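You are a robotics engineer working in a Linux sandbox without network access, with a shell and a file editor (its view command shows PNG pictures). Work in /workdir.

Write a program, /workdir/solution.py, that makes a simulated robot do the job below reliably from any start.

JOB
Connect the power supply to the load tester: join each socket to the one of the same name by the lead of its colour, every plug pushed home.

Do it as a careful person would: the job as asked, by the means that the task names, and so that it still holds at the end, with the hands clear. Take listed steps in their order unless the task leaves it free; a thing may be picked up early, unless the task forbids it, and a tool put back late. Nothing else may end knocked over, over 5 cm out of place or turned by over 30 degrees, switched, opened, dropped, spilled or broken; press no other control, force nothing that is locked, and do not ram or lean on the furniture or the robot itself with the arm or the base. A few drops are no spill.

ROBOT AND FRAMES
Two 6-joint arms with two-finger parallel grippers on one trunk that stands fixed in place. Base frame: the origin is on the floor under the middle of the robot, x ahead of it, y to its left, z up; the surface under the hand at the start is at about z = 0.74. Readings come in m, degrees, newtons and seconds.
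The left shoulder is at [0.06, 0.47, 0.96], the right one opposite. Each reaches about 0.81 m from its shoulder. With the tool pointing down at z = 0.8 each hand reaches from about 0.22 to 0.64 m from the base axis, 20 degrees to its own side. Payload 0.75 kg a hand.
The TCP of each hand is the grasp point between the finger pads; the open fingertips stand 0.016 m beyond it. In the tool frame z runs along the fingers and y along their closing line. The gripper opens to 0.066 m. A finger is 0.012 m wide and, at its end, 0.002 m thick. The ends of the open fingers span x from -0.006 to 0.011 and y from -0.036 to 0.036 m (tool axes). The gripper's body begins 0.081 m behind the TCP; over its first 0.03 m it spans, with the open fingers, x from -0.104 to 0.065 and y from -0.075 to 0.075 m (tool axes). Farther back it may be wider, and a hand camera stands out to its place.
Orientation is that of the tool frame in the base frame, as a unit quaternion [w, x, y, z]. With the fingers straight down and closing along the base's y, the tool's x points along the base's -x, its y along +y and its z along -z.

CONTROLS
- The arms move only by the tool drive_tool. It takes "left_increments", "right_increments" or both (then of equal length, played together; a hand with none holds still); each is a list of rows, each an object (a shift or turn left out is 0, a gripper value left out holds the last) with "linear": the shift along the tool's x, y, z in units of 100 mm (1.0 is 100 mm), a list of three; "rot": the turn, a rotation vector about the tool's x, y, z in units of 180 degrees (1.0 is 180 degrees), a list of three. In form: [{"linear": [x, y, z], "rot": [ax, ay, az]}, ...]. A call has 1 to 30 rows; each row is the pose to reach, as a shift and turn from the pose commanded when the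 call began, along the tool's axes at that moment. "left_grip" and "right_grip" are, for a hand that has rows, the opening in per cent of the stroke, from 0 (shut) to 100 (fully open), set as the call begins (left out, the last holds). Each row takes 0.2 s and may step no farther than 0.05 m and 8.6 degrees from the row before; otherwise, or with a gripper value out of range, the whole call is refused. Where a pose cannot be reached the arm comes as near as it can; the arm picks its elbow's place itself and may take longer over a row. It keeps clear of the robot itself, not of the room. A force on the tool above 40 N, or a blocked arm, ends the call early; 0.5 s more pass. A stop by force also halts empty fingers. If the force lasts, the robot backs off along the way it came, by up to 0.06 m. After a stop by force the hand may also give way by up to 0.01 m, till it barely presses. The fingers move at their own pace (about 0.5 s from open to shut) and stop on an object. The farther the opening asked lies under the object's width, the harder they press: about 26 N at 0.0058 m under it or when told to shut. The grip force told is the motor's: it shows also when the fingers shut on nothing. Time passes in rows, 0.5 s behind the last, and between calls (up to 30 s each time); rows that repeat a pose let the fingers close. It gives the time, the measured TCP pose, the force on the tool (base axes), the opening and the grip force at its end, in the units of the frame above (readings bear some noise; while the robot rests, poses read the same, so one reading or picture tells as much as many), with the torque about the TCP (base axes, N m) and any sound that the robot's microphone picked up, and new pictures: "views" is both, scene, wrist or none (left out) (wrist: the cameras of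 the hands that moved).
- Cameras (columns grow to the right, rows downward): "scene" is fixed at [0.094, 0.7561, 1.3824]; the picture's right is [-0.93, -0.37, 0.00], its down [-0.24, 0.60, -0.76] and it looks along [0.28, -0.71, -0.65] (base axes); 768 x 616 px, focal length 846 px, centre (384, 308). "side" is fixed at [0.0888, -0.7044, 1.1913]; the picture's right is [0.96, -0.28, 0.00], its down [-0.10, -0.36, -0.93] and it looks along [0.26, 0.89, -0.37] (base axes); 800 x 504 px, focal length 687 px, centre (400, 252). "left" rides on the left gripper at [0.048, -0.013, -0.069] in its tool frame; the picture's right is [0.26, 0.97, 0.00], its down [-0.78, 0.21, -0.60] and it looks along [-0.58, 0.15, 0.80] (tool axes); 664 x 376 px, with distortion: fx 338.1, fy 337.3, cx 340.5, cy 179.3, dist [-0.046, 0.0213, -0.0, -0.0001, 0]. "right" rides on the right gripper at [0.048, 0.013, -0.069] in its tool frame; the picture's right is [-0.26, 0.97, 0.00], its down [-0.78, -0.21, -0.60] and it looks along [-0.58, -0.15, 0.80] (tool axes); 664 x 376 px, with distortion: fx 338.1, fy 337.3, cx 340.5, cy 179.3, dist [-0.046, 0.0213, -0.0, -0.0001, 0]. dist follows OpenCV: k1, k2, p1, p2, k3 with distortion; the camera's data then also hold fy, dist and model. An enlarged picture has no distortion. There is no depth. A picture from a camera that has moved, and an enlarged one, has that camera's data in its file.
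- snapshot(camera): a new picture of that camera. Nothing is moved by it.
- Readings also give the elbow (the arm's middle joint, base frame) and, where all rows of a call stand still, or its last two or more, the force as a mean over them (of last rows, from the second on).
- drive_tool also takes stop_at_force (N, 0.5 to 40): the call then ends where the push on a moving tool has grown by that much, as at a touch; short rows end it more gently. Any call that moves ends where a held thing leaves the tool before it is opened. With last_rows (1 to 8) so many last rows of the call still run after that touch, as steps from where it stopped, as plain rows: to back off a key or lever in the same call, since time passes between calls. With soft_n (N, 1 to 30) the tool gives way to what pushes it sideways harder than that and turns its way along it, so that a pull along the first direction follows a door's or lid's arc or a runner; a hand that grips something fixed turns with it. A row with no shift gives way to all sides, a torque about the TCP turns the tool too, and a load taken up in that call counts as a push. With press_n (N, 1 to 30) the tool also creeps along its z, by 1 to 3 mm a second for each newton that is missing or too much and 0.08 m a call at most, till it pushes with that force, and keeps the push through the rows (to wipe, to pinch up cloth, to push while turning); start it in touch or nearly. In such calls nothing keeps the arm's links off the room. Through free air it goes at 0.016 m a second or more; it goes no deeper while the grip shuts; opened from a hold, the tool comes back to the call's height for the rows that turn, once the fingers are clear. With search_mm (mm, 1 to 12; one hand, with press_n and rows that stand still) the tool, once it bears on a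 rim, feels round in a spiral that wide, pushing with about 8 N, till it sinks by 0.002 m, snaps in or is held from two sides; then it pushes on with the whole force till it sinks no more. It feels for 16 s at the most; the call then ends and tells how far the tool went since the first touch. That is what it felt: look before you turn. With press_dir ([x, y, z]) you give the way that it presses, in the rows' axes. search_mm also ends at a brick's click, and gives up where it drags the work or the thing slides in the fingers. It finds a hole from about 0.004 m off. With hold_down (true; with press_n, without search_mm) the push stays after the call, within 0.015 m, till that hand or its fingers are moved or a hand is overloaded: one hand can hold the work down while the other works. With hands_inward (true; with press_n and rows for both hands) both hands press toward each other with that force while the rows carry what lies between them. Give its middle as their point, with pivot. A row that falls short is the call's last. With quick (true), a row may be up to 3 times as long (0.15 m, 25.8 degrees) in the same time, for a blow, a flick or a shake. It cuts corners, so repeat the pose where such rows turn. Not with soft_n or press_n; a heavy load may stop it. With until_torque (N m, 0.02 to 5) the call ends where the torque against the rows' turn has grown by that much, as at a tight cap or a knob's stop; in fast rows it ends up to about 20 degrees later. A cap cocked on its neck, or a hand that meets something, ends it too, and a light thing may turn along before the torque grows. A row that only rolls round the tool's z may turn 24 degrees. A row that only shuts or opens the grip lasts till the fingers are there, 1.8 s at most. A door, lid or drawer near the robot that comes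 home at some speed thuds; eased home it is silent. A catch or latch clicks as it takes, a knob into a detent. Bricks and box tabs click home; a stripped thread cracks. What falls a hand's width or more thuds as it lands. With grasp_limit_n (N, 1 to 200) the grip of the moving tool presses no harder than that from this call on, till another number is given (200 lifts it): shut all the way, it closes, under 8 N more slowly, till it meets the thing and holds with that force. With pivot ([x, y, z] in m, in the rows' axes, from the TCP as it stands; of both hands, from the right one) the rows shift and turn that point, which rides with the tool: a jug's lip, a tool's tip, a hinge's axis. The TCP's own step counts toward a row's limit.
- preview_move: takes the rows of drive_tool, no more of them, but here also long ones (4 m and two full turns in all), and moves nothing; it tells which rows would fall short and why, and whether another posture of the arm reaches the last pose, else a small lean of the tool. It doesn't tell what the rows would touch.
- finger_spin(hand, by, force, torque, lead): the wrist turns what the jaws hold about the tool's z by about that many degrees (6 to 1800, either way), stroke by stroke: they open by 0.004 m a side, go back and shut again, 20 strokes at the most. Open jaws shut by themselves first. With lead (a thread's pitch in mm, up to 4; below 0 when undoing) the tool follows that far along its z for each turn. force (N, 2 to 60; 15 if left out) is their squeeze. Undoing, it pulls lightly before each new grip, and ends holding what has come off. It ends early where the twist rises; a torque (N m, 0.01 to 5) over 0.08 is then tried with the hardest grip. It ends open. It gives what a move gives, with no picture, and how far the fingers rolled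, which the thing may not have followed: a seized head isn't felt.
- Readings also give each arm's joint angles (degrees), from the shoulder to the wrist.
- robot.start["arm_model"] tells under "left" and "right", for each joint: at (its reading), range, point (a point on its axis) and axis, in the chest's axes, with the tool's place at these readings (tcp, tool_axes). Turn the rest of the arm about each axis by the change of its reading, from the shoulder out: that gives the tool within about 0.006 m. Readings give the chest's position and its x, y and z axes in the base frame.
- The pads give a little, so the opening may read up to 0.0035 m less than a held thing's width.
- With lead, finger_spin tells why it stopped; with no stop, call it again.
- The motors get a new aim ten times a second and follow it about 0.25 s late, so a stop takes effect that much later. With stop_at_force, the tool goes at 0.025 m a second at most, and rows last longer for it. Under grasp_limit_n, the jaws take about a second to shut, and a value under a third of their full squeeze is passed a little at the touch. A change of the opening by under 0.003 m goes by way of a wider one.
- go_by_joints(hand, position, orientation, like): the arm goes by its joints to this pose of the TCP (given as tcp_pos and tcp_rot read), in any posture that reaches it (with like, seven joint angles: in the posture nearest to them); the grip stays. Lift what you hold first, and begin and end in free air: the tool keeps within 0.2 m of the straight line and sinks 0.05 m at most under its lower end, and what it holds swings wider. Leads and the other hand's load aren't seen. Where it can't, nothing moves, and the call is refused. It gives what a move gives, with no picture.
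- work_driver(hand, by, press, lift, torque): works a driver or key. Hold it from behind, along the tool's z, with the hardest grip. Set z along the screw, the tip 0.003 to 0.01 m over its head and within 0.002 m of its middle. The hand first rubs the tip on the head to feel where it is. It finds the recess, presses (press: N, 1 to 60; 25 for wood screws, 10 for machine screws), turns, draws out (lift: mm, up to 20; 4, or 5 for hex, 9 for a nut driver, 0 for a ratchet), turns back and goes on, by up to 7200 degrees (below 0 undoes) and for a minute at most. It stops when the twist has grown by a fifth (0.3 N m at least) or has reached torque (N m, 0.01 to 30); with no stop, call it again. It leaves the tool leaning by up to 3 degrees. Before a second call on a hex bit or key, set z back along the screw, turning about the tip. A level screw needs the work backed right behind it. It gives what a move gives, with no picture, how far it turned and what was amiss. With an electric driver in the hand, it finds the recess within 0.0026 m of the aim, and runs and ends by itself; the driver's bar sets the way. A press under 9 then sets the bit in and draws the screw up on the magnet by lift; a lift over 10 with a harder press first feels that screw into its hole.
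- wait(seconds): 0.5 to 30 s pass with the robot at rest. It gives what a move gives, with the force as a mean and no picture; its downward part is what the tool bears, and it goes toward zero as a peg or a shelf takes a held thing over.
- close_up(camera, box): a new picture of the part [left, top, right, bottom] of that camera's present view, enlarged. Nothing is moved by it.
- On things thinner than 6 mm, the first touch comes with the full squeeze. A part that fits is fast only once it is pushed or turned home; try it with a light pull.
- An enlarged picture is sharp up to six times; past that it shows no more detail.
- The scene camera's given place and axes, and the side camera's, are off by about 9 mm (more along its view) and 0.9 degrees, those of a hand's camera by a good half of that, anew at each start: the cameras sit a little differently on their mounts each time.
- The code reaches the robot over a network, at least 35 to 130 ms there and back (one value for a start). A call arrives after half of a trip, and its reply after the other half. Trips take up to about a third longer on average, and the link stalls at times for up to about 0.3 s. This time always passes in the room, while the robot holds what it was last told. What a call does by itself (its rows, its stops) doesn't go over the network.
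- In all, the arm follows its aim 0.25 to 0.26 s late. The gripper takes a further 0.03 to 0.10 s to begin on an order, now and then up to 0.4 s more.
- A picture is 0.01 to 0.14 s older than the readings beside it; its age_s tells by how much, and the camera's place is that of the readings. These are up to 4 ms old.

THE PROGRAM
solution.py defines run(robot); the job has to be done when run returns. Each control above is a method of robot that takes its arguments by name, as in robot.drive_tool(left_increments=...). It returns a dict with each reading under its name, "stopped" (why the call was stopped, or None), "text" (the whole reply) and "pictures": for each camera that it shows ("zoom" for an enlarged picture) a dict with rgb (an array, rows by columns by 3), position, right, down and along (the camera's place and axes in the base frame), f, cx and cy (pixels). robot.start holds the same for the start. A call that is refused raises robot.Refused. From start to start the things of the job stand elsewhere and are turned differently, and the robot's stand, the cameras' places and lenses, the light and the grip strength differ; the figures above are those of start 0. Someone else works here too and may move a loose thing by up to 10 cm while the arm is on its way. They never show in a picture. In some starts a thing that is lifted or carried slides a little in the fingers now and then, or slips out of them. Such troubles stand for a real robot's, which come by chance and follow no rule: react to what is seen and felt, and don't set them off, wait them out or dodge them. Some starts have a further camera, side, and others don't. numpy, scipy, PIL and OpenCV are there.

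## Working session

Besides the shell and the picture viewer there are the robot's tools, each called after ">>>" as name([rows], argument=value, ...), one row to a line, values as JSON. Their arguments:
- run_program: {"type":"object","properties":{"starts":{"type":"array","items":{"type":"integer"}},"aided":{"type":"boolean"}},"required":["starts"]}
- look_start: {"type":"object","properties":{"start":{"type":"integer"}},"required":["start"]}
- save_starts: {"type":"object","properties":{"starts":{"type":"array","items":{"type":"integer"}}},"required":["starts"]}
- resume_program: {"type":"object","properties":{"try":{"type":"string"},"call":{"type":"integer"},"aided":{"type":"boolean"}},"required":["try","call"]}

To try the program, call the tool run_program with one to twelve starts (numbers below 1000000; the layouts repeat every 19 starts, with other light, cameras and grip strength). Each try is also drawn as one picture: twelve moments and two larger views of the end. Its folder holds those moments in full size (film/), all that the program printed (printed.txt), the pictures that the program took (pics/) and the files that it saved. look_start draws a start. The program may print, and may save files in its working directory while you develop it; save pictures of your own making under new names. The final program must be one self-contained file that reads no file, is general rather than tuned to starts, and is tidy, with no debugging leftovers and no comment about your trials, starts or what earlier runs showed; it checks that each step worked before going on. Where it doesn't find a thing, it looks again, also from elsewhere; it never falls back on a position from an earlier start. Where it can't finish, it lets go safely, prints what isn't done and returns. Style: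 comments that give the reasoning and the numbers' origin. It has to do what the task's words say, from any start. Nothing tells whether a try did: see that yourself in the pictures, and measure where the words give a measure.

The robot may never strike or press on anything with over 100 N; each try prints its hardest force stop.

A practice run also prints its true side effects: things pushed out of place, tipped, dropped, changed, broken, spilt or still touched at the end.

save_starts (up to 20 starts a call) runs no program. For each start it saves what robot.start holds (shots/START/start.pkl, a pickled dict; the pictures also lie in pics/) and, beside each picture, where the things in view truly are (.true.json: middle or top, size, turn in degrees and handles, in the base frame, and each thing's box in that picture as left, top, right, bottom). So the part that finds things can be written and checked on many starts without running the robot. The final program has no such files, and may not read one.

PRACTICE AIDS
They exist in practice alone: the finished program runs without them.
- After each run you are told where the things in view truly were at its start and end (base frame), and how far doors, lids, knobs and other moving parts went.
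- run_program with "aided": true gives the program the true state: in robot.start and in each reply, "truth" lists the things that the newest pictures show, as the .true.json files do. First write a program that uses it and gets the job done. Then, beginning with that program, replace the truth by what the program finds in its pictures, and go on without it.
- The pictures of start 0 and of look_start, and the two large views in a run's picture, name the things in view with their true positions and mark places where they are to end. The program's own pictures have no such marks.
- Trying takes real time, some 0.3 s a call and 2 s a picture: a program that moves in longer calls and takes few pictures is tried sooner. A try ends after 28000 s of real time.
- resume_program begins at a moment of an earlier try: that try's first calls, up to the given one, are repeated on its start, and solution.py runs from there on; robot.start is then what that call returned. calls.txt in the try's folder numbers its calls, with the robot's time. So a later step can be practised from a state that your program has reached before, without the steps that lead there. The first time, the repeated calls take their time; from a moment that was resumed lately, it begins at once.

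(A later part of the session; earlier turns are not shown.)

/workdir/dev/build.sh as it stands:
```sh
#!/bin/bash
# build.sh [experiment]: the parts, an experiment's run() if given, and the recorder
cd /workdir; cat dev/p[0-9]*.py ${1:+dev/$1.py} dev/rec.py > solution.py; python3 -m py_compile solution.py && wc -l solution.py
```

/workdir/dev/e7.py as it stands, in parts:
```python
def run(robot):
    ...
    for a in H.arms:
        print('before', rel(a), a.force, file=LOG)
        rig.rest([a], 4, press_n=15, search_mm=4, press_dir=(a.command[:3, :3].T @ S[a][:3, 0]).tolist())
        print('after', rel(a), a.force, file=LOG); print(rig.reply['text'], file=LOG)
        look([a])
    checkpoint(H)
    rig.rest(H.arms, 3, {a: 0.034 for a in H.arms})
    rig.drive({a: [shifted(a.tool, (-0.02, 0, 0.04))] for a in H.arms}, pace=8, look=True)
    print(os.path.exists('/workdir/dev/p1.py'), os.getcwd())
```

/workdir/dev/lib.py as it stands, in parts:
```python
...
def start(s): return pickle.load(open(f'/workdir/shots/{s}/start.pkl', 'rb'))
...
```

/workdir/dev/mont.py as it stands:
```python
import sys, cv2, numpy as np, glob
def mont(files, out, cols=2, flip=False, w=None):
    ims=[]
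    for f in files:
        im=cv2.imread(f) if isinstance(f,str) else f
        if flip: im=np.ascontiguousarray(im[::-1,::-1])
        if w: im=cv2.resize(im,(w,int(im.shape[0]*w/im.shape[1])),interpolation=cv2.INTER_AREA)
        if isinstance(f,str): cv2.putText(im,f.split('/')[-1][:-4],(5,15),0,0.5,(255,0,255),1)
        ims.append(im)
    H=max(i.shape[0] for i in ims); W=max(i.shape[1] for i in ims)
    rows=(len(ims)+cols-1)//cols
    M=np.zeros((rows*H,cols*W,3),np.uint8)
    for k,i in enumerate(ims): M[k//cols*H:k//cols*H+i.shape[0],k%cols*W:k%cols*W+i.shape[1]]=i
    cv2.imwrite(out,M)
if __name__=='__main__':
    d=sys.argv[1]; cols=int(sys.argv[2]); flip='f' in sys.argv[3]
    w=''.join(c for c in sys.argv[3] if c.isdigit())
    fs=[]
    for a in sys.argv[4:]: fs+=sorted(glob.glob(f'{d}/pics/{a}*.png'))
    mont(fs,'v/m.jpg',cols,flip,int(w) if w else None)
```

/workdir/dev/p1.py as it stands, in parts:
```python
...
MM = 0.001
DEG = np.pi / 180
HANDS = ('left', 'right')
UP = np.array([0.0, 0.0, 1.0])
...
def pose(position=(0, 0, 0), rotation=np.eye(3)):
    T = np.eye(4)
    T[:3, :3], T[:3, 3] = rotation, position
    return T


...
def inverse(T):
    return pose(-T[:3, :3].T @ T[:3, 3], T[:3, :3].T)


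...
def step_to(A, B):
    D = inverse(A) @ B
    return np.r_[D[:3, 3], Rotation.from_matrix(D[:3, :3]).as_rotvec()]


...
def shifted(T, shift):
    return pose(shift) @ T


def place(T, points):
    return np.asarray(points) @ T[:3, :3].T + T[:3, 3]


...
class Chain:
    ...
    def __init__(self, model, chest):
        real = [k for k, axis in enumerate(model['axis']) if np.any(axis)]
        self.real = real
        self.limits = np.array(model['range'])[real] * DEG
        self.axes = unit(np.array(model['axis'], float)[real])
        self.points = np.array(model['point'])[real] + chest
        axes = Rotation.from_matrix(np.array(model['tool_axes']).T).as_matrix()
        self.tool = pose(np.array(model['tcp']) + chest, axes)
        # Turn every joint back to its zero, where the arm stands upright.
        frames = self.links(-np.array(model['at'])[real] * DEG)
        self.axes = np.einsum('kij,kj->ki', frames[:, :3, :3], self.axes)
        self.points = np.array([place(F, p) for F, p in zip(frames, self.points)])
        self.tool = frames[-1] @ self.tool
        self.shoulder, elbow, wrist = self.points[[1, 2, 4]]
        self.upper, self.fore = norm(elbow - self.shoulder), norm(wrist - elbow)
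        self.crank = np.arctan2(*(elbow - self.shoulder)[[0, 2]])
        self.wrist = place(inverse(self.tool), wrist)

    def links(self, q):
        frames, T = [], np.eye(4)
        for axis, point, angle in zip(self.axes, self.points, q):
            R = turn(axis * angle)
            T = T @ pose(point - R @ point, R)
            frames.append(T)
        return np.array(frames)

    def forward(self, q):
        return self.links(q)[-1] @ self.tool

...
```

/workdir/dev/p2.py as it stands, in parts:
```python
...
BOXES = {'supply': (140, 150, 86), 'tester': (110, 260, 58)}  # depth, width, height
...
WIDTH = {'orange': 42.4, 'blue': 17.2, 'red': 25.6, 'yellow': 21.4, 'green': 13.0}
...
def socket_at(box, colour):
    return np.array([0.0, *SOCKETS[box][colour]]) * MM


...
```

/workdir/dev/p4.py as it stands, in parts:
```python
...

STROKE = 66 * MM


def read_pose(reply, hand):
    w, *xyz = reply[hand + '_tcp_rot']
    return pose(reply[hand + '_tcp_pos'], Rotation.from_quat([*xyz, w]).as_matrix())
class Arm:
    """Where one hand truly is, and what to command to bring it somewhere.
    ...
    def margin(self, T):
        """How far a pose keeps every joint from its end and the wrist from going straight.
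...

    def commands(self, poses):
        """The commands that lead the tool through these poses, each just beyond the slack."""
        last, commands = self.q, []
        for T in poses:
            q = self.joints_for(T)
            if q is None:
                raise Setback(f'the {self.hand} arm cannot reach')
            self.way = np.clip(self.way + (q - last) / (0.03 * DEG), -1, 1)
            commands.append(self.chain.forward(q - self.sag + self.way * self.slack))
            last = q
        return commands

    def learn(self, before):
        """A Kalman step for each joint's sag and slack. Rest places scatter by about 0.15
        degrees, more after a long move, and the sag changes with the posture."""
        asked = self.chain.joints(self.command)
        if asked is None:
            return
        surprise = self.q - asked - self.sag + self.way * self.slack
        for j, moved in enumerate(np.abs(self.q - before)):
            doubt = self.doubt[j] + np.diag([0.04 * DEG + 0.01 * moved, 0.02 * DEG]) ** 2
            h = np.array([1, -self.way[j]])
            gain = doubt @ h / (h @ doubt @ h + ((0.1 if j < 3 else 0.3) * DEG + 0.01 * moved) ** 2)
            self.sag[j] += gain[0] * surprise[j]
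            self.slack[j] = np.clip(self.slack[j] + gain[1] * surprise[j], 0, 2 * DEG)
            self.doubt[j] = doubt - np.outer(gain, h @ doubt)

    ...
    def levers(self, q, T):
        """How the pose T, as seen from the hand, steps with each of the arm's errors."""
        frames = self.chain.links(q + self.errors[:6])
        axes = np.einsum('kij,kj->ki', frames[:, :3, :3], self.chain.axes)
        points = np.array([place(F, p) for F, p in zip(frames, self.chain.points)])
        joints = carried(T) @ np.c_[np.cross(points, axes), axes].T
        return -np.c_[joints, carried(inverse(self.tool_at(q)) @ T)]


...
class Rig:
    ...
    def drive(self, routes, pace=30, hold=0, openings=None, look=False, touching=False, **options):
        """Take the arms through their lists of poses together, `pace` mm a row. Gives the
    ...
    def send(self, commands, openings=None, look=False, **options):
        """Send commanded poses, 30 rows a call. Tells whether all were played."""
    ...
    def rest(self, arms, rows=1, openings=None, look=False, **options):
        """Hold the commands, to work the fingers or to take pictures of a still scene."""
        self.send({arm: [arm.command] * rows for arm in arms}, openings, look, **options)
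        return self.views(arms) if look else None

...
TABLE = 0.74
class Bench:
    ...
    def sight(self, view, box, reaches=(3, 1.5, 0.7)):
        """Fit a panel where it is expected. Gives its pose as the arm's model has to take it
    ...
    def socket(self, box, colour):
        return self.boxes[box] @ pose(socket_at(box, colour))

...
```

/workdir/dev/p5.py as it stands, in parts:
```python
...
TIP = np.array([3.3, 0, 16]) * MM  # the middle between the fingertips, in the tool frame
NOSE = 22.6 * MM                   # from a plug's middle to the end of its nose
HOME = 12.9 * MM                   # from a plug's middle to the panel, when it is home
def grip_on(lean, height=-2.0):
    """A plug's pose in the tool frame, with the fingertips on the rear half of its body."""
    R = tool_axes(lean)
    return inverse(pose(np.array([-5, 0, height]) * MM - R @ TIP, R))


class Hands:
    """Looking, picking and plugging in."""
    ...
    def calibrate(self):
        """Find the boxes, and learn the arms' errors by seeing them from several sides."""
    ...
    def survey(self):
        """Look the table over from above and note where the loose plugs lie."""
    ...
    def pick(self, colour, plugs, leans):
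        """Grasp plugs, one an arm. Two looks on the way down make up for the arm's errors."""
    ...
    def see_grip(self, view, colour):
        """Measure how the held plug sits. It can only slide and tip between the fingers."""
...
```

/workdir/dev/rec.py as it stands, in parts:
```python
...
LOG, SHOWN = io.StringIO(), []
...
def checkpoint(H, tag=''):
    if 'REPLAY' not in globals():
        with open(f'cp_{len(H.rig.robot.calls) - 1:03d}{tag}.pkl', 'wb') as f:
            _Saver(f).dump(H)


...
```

View /workdir/v/m.jpg

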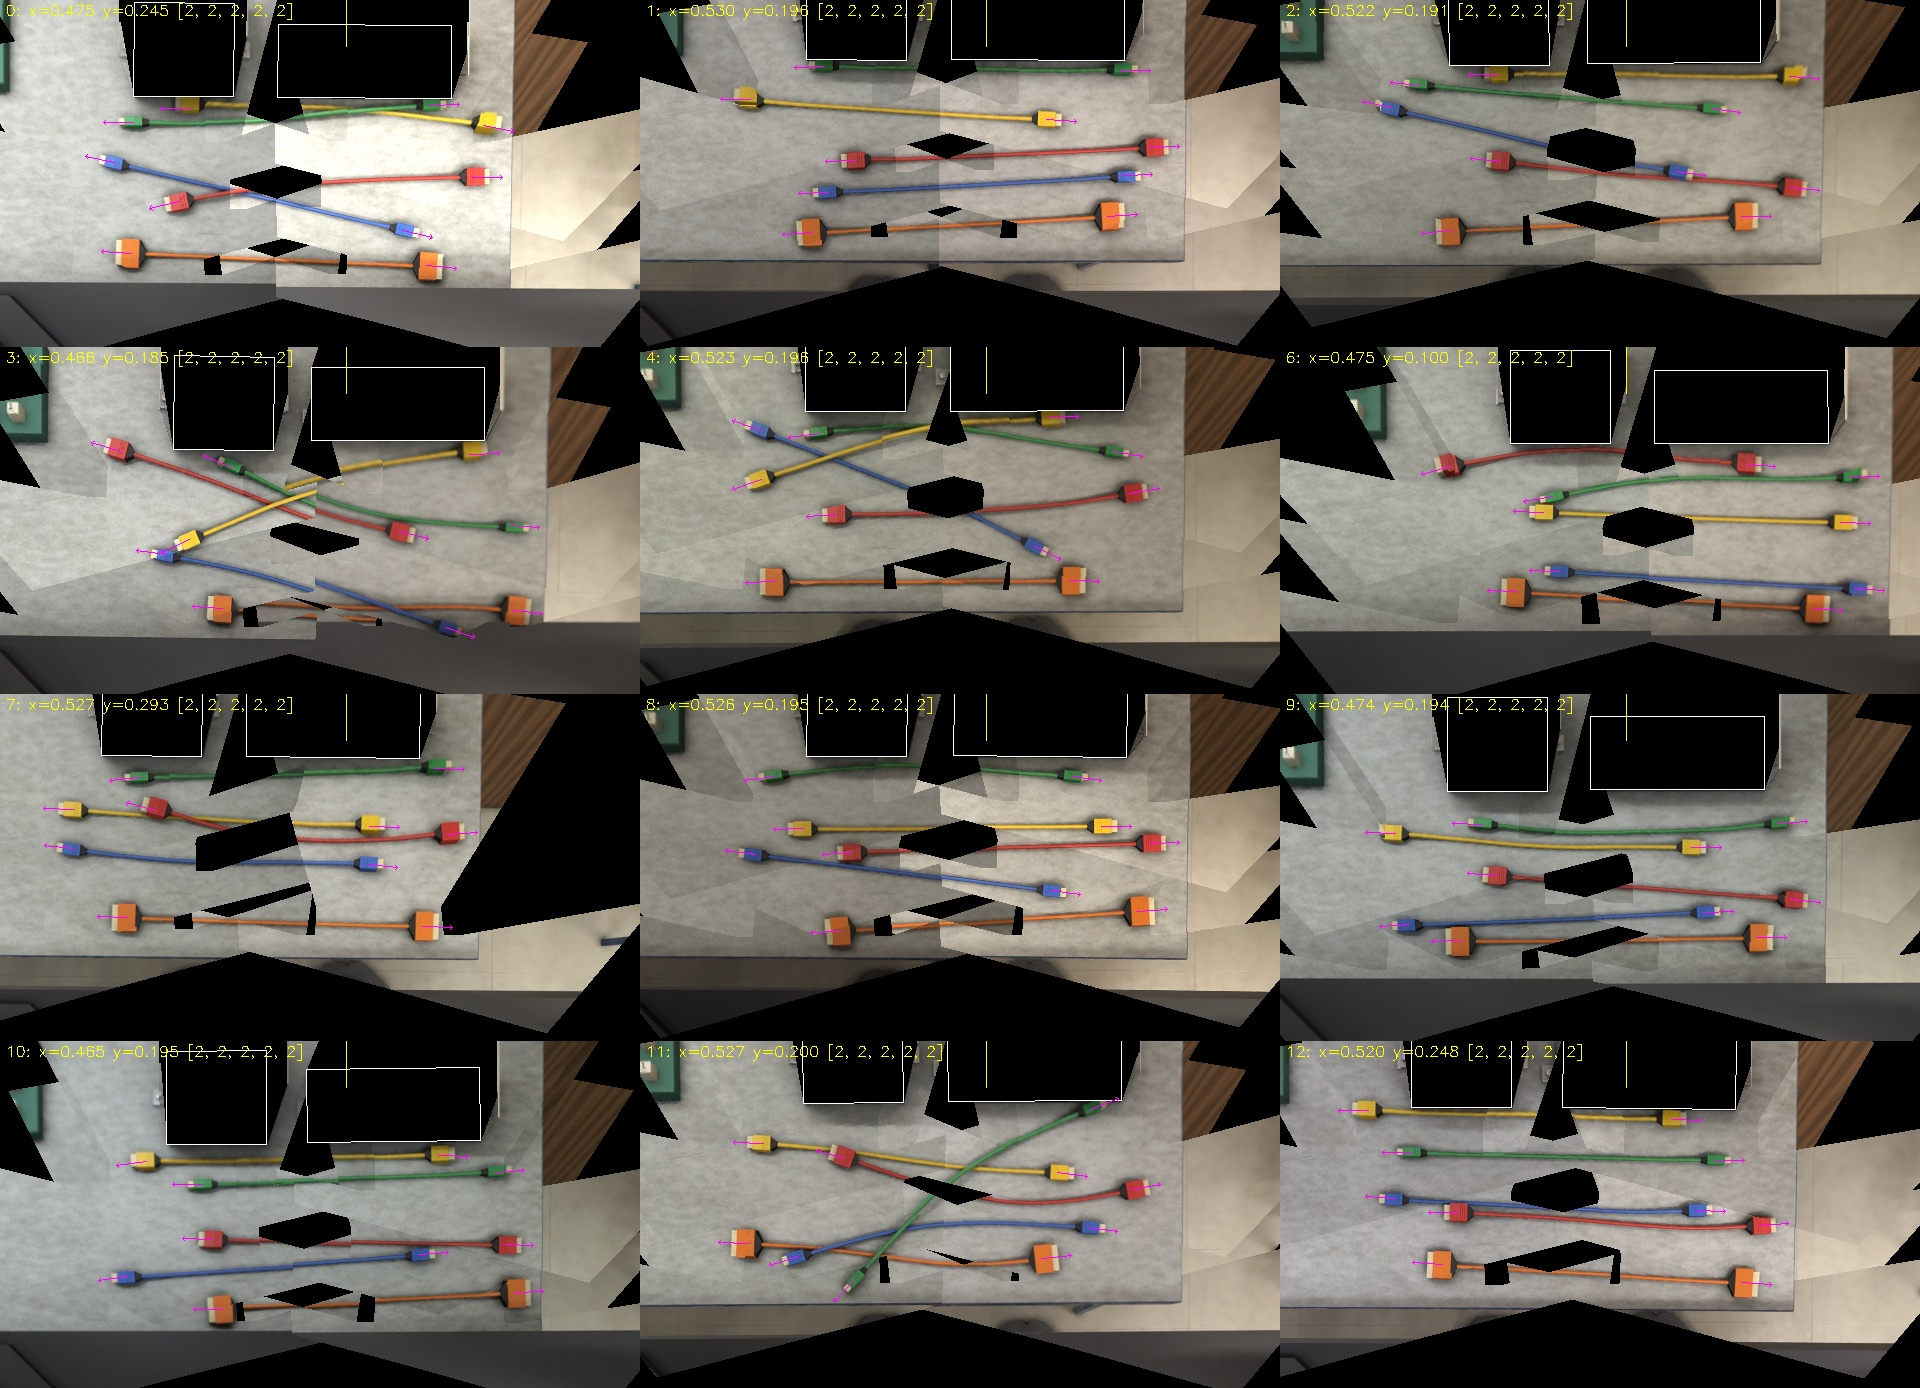

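```bash
cd /workdir; export OMP_NUM_THREADS=1 OPENBLAS_NUM_THREADS=1; python3 - <<'E'
s=open('dev/p4.py').read()
s=s.replace('''STROKE = 66 * MM
''','''STROKE = 66 * MM
# N m per radian, measured by leaning each joint on a seated plug. The waist is so soft
# that a push commanded straight ahead would mostly go sideways.
STIFFNESS = np.array([75, 450, 400, 55, 115, 10])
''')
s=s.replace('''    def commands(self, poses):
        """The commands that lead the tool through these poses, each just beyond the slack."""
        last, commands = self.q, []
        for T in poses:
''','''    def commands(self, poses, pushes=None):
        """The commands that lead the tool through these poses, each just beyond the slack,
        and that make the fingertips push with these forces."""
        last, commands = self.q, []
        for T, push in zip(poses, np.zeros((len(poses), 3)) if pushes is None else pushes):
''')
s=s.replace('''            commands.append(self.chain.forward(q - self.sag + self.way * self.slack))
''','''            axes, points = self.chain.hinges(q)
            strain = np.cross(axes, place(T, TIP) - points) @ push / STIFFNESS
            commands.append(self.chain.forward(q - self.sag + self.way * self.slack + strain))
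''')
s=s.replace('''        frames = self.chain.links(q + self.errors[:6])
        axes = np.einsum('kij,kj->ki', frames[:, :3, :3], self.chain.axes)
        points = np.array([place(F, p) for F, p in zip(frames, self.chain.points)])
''','''        axes, points = self.chain.hinges(q + self.errors[:6])
''')
s=s.replace('''        surprise = self.q - asked - self.sag + self.way * self.slack
''','''        surprise = self.q - asked - self.sag + self.way * self.slack
        print('J', self.hand[0], *np.r_[asked / DEG, self.q / DEG, before / DEG, self.way].round(3), file=LOG)  # dev
''')
open('dev/p4.py','w').write(s)
s=open('dev/p1.py').read()
s=s.replace('''        frames = self.links(-np.array(model['at'])[real] * DEG)
        self.axes = np.einsum('kij,kj->ki', frames[:, :3, :3], self.axes)
        self.points = np.array([place(F, p) for F, p in zip(frames, self.points)])
        self.tool = frames[-1] @ self.tool
''','''        back = -np.array(model['at'])[real] * DEG
        self.tool, (self.axes, self.points) = self.forward(back), self.hinges(back)
''')
s=s.replace('''    def forward(self, q):''','''    def hinges(self, q):
        """Each joint's axis and a point on it."""
        frames = self.links(q)
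        axes, points = (np.einsum('kij,kj->ki', frames[:, :3, :3], v) for v in (self.axes, self.points))
        return axes, points + frames[:, :3, 3]

    def forward(self, q):''')
open('dev/p1.py','w').write(s)
s=open('dev/p5.py').read()
s=s.replace("np.array([-5, 0, height])","np.array([-2, 0, height])")
open('dev/p5.py','w').write(s)
E
cat > dev/t13.py <<'E'
exec(open('/workdir/dev/lib.py').read())
s=start(1); A=[Arm(h,s) for h in HANDS]
for wall in (0.47,0.53):
  for lean in (12,18,24,30,35):
    out=[]
    for a in A:
        ok=[y for y in np.arange(-0.3,0.35,0.005) if a.margin(pose((wall-HOME+0.003,y,TABLE+0.027))@inverse(grip_on(lean*DEG)))>2*DEG]
        out.append((round(min(ok),3),round(max(ok),3),len(ok)==round((max(ok)-min(ok))/0.005)+1))
    print(wall,lean,*[tuple(map(float,o)) for o in out])
print(A[0].chain.limits/DEG,A[0].chain.upper,A[0].chain.fore,A[0].chain.wrist,A[0].chain.shoulder)
E
python3 dev/t13.py
cat > dev/e10.py <<'E'


def run(robot):
    H = Hands(robot); rig, bench = H.rig, H.bench
    H.calibrate(); H.survey(); H.overview = []
    y = bench.boxes['supply'][1, 3]
    colour = 'orange' if y < 0.14 else 'red' if y > 0.22 else 'blue' if bench.boxes['supply'][0, 3] > 0.5 else 'green'
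    print(colour, file=LOG)
    plugs = dict(zip(H.arms, H.lying[colour])); leans = {a: 24 * DEG for a in H.arms}
    H.pick(colour, plugs, leans)
    box = dict(zip(H.arms, BOXES))
    def at(arm, gap, y=0, z=0):
        return S[arm] @ pose((-NOSE - gap * MM, y * MM, z * MM)) @ inverse(arm.grip)
    S = {a: bench.socket(box[a], colour) for a in H.arms}
    views = rig.drive({a: [shifted(a.tool, 0.07 * UP)] for a in H.arms}, pace=15, look=True)
    for v in views.values(): H.see_grip(v, colour)
    rig.drive({a: [at(a, 30, 0, 50), at(a, 20)] for a in H.arms}, pace=20)
    def rel(a): return step_to(S[a], a.tool @ a.grip @ pose((NOSE, 0, 0))) / U
    def look(views):
        for a, v in views.items():
            H.see_grip(v, colour)
            B, fit = bench.sight(v, box[a]); SHOWN[-1][1].append(fit)
            S[a] = B @ pose(socket_at(box[a], colour))
            print('panel', a.hand, fit.found, fit.expected, step_to(bench.socket(box[a], colour), S[a]) / U, 'rel', rel(a), file=LOG)
    look(rig.rest(H.arms, look=True))
    checkpoint(H)
    for y, z in [(0, 0), (0, 0), (1.2, 0), (-1.2, 0), (0, 1.2), (0, -1.2), (2.2, 0), (-2.2, 0), (0, 2.2), (0, -2.2), (1.5, 1.5), (-1.5, -1.5), (0, 0)]:
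        look(rig.drive({a: [at(a, 8, y, z)] for a in H.arms}, pace=4, hold=1, look=True))
        rig.drive({a: [at(a, 4.5, y, z)] for a in H.arms}, pace=2, hold=1)
        rig.drive({a: [at(a, 1.5, y, z)] for a in H.arms}, pace=2, hold=1)
        for a in H.arms: print('TRY', a.hand, y, z, rel(a), file=LOG)
        gaps, F = (0, -1.5, -3, -4, -4, -4), (0, 0, 1, 2, 3, 3)
        rig.send({a: a.commands([at(a, g, y, z) for g in gaps], np.outer(F, S[a][:3, 0])) for a in H.arms}, look=True)
        for a in H.arms: print('GOT', a.hand, rel(a), a.force, file=LOG)
        look(rig.views(H.arms))
        rig.drive({a: [at(a, 14, y, z)] for a in H.arms}, pace=5, hold=1)
    for g in (8, 4.5, 1.5): rig.drive({a: [at(a, g)] for a in H.arms}, pace=3, hold=1)
    rig.send({a: a.commands([at(a, g) for g in gaps], np.outer(F, S[a][:3, 0])) for a in H.arms})
    for a in H.arms:
        if rel(a)[0] < 2: continue
        for f in (4, 7, 10, 13, 16, 19, 22, 25, 28):
            rig.send({a: a.commands([at(a, -9.7)] * 2, np.outer((f, f), S[a][:3, 0]))})
            print('PUSH', a.hand, f, rel(a), a.force, file=LOG)
            if rig.reply.get('heard'): break
        rig.send({a: a.commands([a.tool] * 3, np.outer((f / 2, 0, 0), S[a][:3, 0]))}, look=True)
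        look(rig.views([a]))
    rig.rest(H.arms, 3, {a: (WIDTH[colour] + 8) * MM for a in H.arms})
    rig.drive({a: [shifted(a.tool, (-0.02, 0, 0.04))] for a in H.arms}, pace=8, look=True)
E
bash dev/build.sh e10
```

```text
0.47 12 (0.005, 0.345, 1.0) (-0.3, -0.005, 1.0)
0.47 18 (-0.01, 0.345, 1.0) (-0.3, 0.01, 1.0)
0.47 24 (-0.025, 0.345, 1.0) (-0.3, 0.025, 1.0)
0.47 30 (-0.03, 0.345, 1.0) (-0.3, 0.03, 1.0)
0.47 35 (-0.04, 0.345, 1.0) (-0.3, 0.04, 1.0)
0.53 12 (0.055, 0.345, 1.0) (-0.3, -0.055, 1.0)
0.53 18 (0.035, 0.345, 1.0) (-0.3, -0.035, 1.0)
0.53 24 (0.02, 0.345, 1.0) (-0.3, -0.02, 1.0)
0.53 30 (0.01, 0.345, 1.0) (-0.3, -0.01, 1.0)
0.53 35 (0.0, 0.345, 1.0) (-0.3, 0.0, 1.0)
[[-175.  175.]
 [-104.   70.]
 [   2.  178.]
 [-175.  175.]
 [-105.  126.]
 [-175.  175.]] 0.3058321435035891 0.30001114979417043 [-0.   0.  -0.2] [0.06 0.47 0.96]
1120 solution.py
```

>>> run_program(starts=[0,1,6,9], aided=true)

```text
start 0: the program ran to its end; ended at 163 s after 98 calls; force stops 0; side effects: none; picture: runs/011_start0/film.png
truly, at the start (base frame, m): orange test lead middle [0.228, 0.101, 0.744]; orange block plug middle [0.236, 0.322, 0.746], turned -2.0 degrees; orange block plug middle [0.22, -0.12, 0.746], turned 178.0 degrees; blue test lead middle [0.322, 0.131, 0.744]; blue block plug middle [0.37, 0.347, 0.746], turned -13.0 degrees; blue block plug middle [0.274, -0.084, 0.746], turned 167.0 degrees; red test lead middle [0.341, 0.032, 0.746]; red block plug middle [0.312, 0.251, 0.747], turned 11.0 degrees; red block plug middle [0.354, -0.188, 0.746], turned -178.0 degrees; yellow test lead middle [0.451, 0.016, 0.744]; yellow block plug middle [0.458, 0.237, 0.746], turned -1.0 degrees; yellow block plug middle [0.432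, -0.204, 0.746], turned 172.0 degrees; green test lead middle [0.44, 0.098, 0.746]; green block plug middle [0.43, 0.319, 0.746], turned 0.0 degrees; green block plug middle [0.458, -0.122, 0.747], turned -175.0 degrees
truly, at the end (base frame, m): orange test lead middle [0.228, 0.101, 0.744]; orange block plug middle [0.236, 0.322, 0.746], turned -2.0 degrees; orange block plug middle [0.22, -0.12, 0.746], turned 178.0 degrees; blue test lead middle [0.322, 0.131, 0.744]; blue block plug middle [0.37, 0.347, 0.746], turned -13.0 degrees; blue block plug middle [0.274, -0.084, 0.746], turned 167.0 degrees; red test lead middle [0.359, 0.017, 0.745]; red block plug middle [0.441, 0.194, 0.753], turned -50.0 degrees; red block plug middle [0.436, -0.158, 0.754], turned -127.0 degrees; yellow test lead middle [0.451, 0.016, 0.744]; yellow block plug middle [0.457, 0.237, 0.746], turned -1.0 degrees; yellow block plug middle [0.432, -0.204, 0.747], turned 172.0 degrees; green test lead middle [0.441, 0.097, 0.746]; green block plug middle [0.43, 0.317, 0.746], turned 1.0 degrees; green block plug middle [0.458, -0.124, 0.747], turned -176.0 degrees; one key cap middle [0.5, 0.538, 0.754], turned -90.0 degrees

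start 1: the program ran to its end; ended at 169 s after 101 calls; force stops 0; side effects: none; picture: runs/011_start1/film.png
truly, at the start (base frame, m): orange test lead middle [0.274, 0.04, 0.744]; orange block plug middle [0.262, 0.261, 0.746], turned 3.0 degrees; orange block plug middle [0.287, -0.18, 0.746], turned -177.0 degrees; blue test lead middle [0.334, 0.017, 0.744]; blue block plug middle [0.322, 0.238, 0.746], turned 3.0 degrees; blue block plug middle [0.347, -0.203, 0.746], turned -177.0 degrees; red test lead middle [0.38, -0.024, 0.744]; red block plug middle [0.37, 0.197, 0.746], turned 3.0 degrees; red block plug middle [0.39, -0.245, 0.746], turned -177.0 degrees; yellow test lead middle [0.445, 0.133, 0.744]; yellow block plug middle [0.459, 0.354, 0.746], turned -4.0 degrees; yellow block plug middle [0.431, -0.087, 0.746], turned 176.0 degrees; green test lead middle [0.507, 0.023, 0.744]; green block plug middle [0.509, 0.244, 0.746], turned -1.0 degrees; green block plug middle [0.505, -0.198, 0.746], turned 179.0 degrees
truly, at the end (base frame, m): orange test lead middle [0.274, 0.04, 0.744]; orange block plug middle [0.262, 0.261, 0.746], turned 3.0 degrees; orange block plug middle [0.287, -0.18, 0.746], turned -177.0 degrees; blue test lead middle [0.411, 0.054, 0.755]; blue block plug middle [0.506, 0.189, 0.766], turned -90.0 degrees; blue block plug middle [0.507, -0.081, 0.768], turned -90.0 degrees; red test lead middle [0.38, -0.024, 0.744]; red block plug middle [0.37, 0.197, 0.746], turned 3.0 degrees; red block plug middle [0.39, -0.245, 0.746], turned -177.0 degrees; yellow test lead middle [0.445, 0.133, 0.744]; yellow block plug middle [0.459, 0.354, 0.746], turned -4.0 degrees; yellow block plug middle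 [0.431, -0.087, 0.746], turned 176.0 degrees; green test lead middle [0.507, 0.023, 0.744]; green block plug middle [0.509, 0.244, 0.746], turned -1.0 degrees; green block plug middle [0.505, -0.198, 0.746], turned 179.0 degrees; one key cap middle [0.55, 0.488, 0.754], turned -90.0 degrees

start 6: the program ran to its end; ended at 192 s after 118 calls; force stops 0; side effects: none; picture: runs/011_start6/film.png
truly, at the start (base frame, m): orange test lead middle [0.236, -0.06, 0.744]; orange block plug middle [0.247, 0.16, 0.746], turned -3.0 degrees; orange block plug middle [0.224, -0.281, 0.746], turned 177.0 degrees; blue test lead middle [0.266, -0.124, 0.744]; blue block plug middle [0.278, 0.097, 0.746], turned -3.0 degrees; blue block plug middle [0.254, -0.344, 0.746], turned 177.0 degrees; red test lead middle [0.452, 0.039, 0.744]; red block plug middle [0.434, 0.258, 0.746], turned 13.0 degrees; red block plug middle [0.439, -0.181, 0.746], turned 176.0 degrees; yellow test lead middle [0.36, -0.101, 0.744]; yellow block plug middle [0.367, 0.12, 0.746], turned -2.0 degrees; yellow block plug middle [0.353, -0.322, 0.746], turned 178.0 degrees; green test lead middle [0.414, -0.114, 0.744]; green block plug middle [0.389, 0.105, 0.746], turned 13.0 degrees; green block plug middle [0.419, -0.334, 0.746], turned -179.0 degrees; one key cap middle [0.5, 0.388, 0.754], turned -90.0 degrees
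truly, at the end (base frame, m): orange test lead middle [0.236, -0.06, 0.744]; orange block plug middle [0.247, 0.16, 0.746], turned -3.0 degrees; orange block plug middle [0.224, -0.281, 0.746], turned 177.0 degrees; blue test lead middle [0.266, -0.124, 0.744]; blue block plug middle [0.278, 0.097, 0.746], turned -3.0 degrees; blue block plug middle [0.254, -0.344, 0.746], turned 177.0 degrees; red test lead middle [0.452, 0.039, 0.744]; red block plug middle [0.434, 0.258, 0.746], turned 13.0 degrees; red block plug middle [0.439, -0.181, 0.746], turned 176.0 degrees; yellow test lead middle [0.36, -0.101, 0.744]; yellow block plug middle [0.367, 0.12, 0.746], turned -2.0 degrees; yellow block plug middle [0.353, -0.322, 0.746], turned 178.0 degrees; green test lead middle [0.414, -0.114, 0.744]; green block plug middle [0.389, 0.105, 0.746], turned 13.0 degrees; green block plug middle [0.419, -0.334, 0.746], turned -179.0 degrees; one key cap middle [0.5, 0.388, 0.754], turned -90.0 degrees
cut short None ['right hand out of reach, approached as far as the arm can']
cut short None ['right hand out of reach, approached as far as the arm can']
cut short None ['right hand out of reach, approached as far as the arm can']
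cut short None ['right hand out of reach, approached as far as the arm can']
cut short None ['right hand out of reach, approached as far as the arm can']
cut short None ['right hand out of reach, approached as far as the arm can']
cut short None ['left hand out of reach, approached as far as the arm can', 'right hand out of reach, approached as far as the arm can']
cut short None ['left hand out of reach, approached as far as the arm can', 'right hand out of reach, approached as far as the arm can']

start 9: the program ran to its end; ended at 187 s after 108 calls; force stops 0; side effects: none; picture: runs/011_start9/film.png
truly, at the start (base frame, m): orange test lead middle [0.247, 0.028, 0.744]; orange block plug middle [0.245, 0.249, 0.746], turned 0.0 degrees; orange block plug middle [0.249, -0.193, 0.746], turned -180.0 degrees; blue test lead middle [0.278, 0.106, 0.744]; blue block plug middle [0.269, 0.327, 0.746], turned 2.0 degrees; blue block plug middle [0.288, -0.114, 0.746], turned -178.0 degrees; red test lead middle [0.325, -0.024, 0.744]; red block plug middle [0.343, 0.196, 0.746], turned -5.0 degrees; red block plug middle [0.306, -0.244, 0.746], turned 175.0 degrees; yellow test lead middle [0.391, 0.127, 0.744]; yellow block plug middle [0.405, 0.348, 0.746], turned -4.0 degrees; yellow block plug middle [0.385, -0.094, 0.746], turned 178.0 degrees; green test lead middle [0.411, -0.003, 0.744]; green block plug middle [0.419, 0.218, 0.747], turned 86.0 degrees; green block plug middle [0.419, -0.223, 0.747], turned 92.0 degrees
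truly, at the end (base frame, m): orange test lead middle [0.247, 0.028, 0.744]; orange block plug middle [0.245, 0.249, 0.746], turned 0.0 degrees; orange block plug middle [0.249, -0.193, 0.746], turned -180.0 degrees; blue test lead middle [0.278, 0.106, 0.744]; blue block plug middle [0.269, 0.327, 0.746], turned 2.0 degrees; blue block plug middle [0.288, -0.114, 0.746], turned -178.0 degrees; red test lead middle [0.325, -0.024, 0.744]; red block plug middle [0.343, 0.196, 0.746], turned -5.0 degrees; red block plug middle [0.306, -0.244, 0.746], turned 175.0 degrees; yellow test lead middle [0.39, 0.127, 0.744]; yellow block plug middle [0.405, 0.348, 0.746], turned -5.0 degrees; yellow block plug middle [0.383, -0.094, 0.746], turned 179.0 degrees; green test lead middle [0.403, 0.036, 0.744]; green block plug middle [0.406, 0.256, 0.747], turned 85.0 degrees; green block plug middle [0.44, -0.18, 0.747], turned 109.0 degrees; five key cap middle [0.542, 0.488, 0.754], turned -90.0 degrees
cut short stopped in row 1 (right hand): the held thing left the tool; the commanded pose is now the measured one []
```

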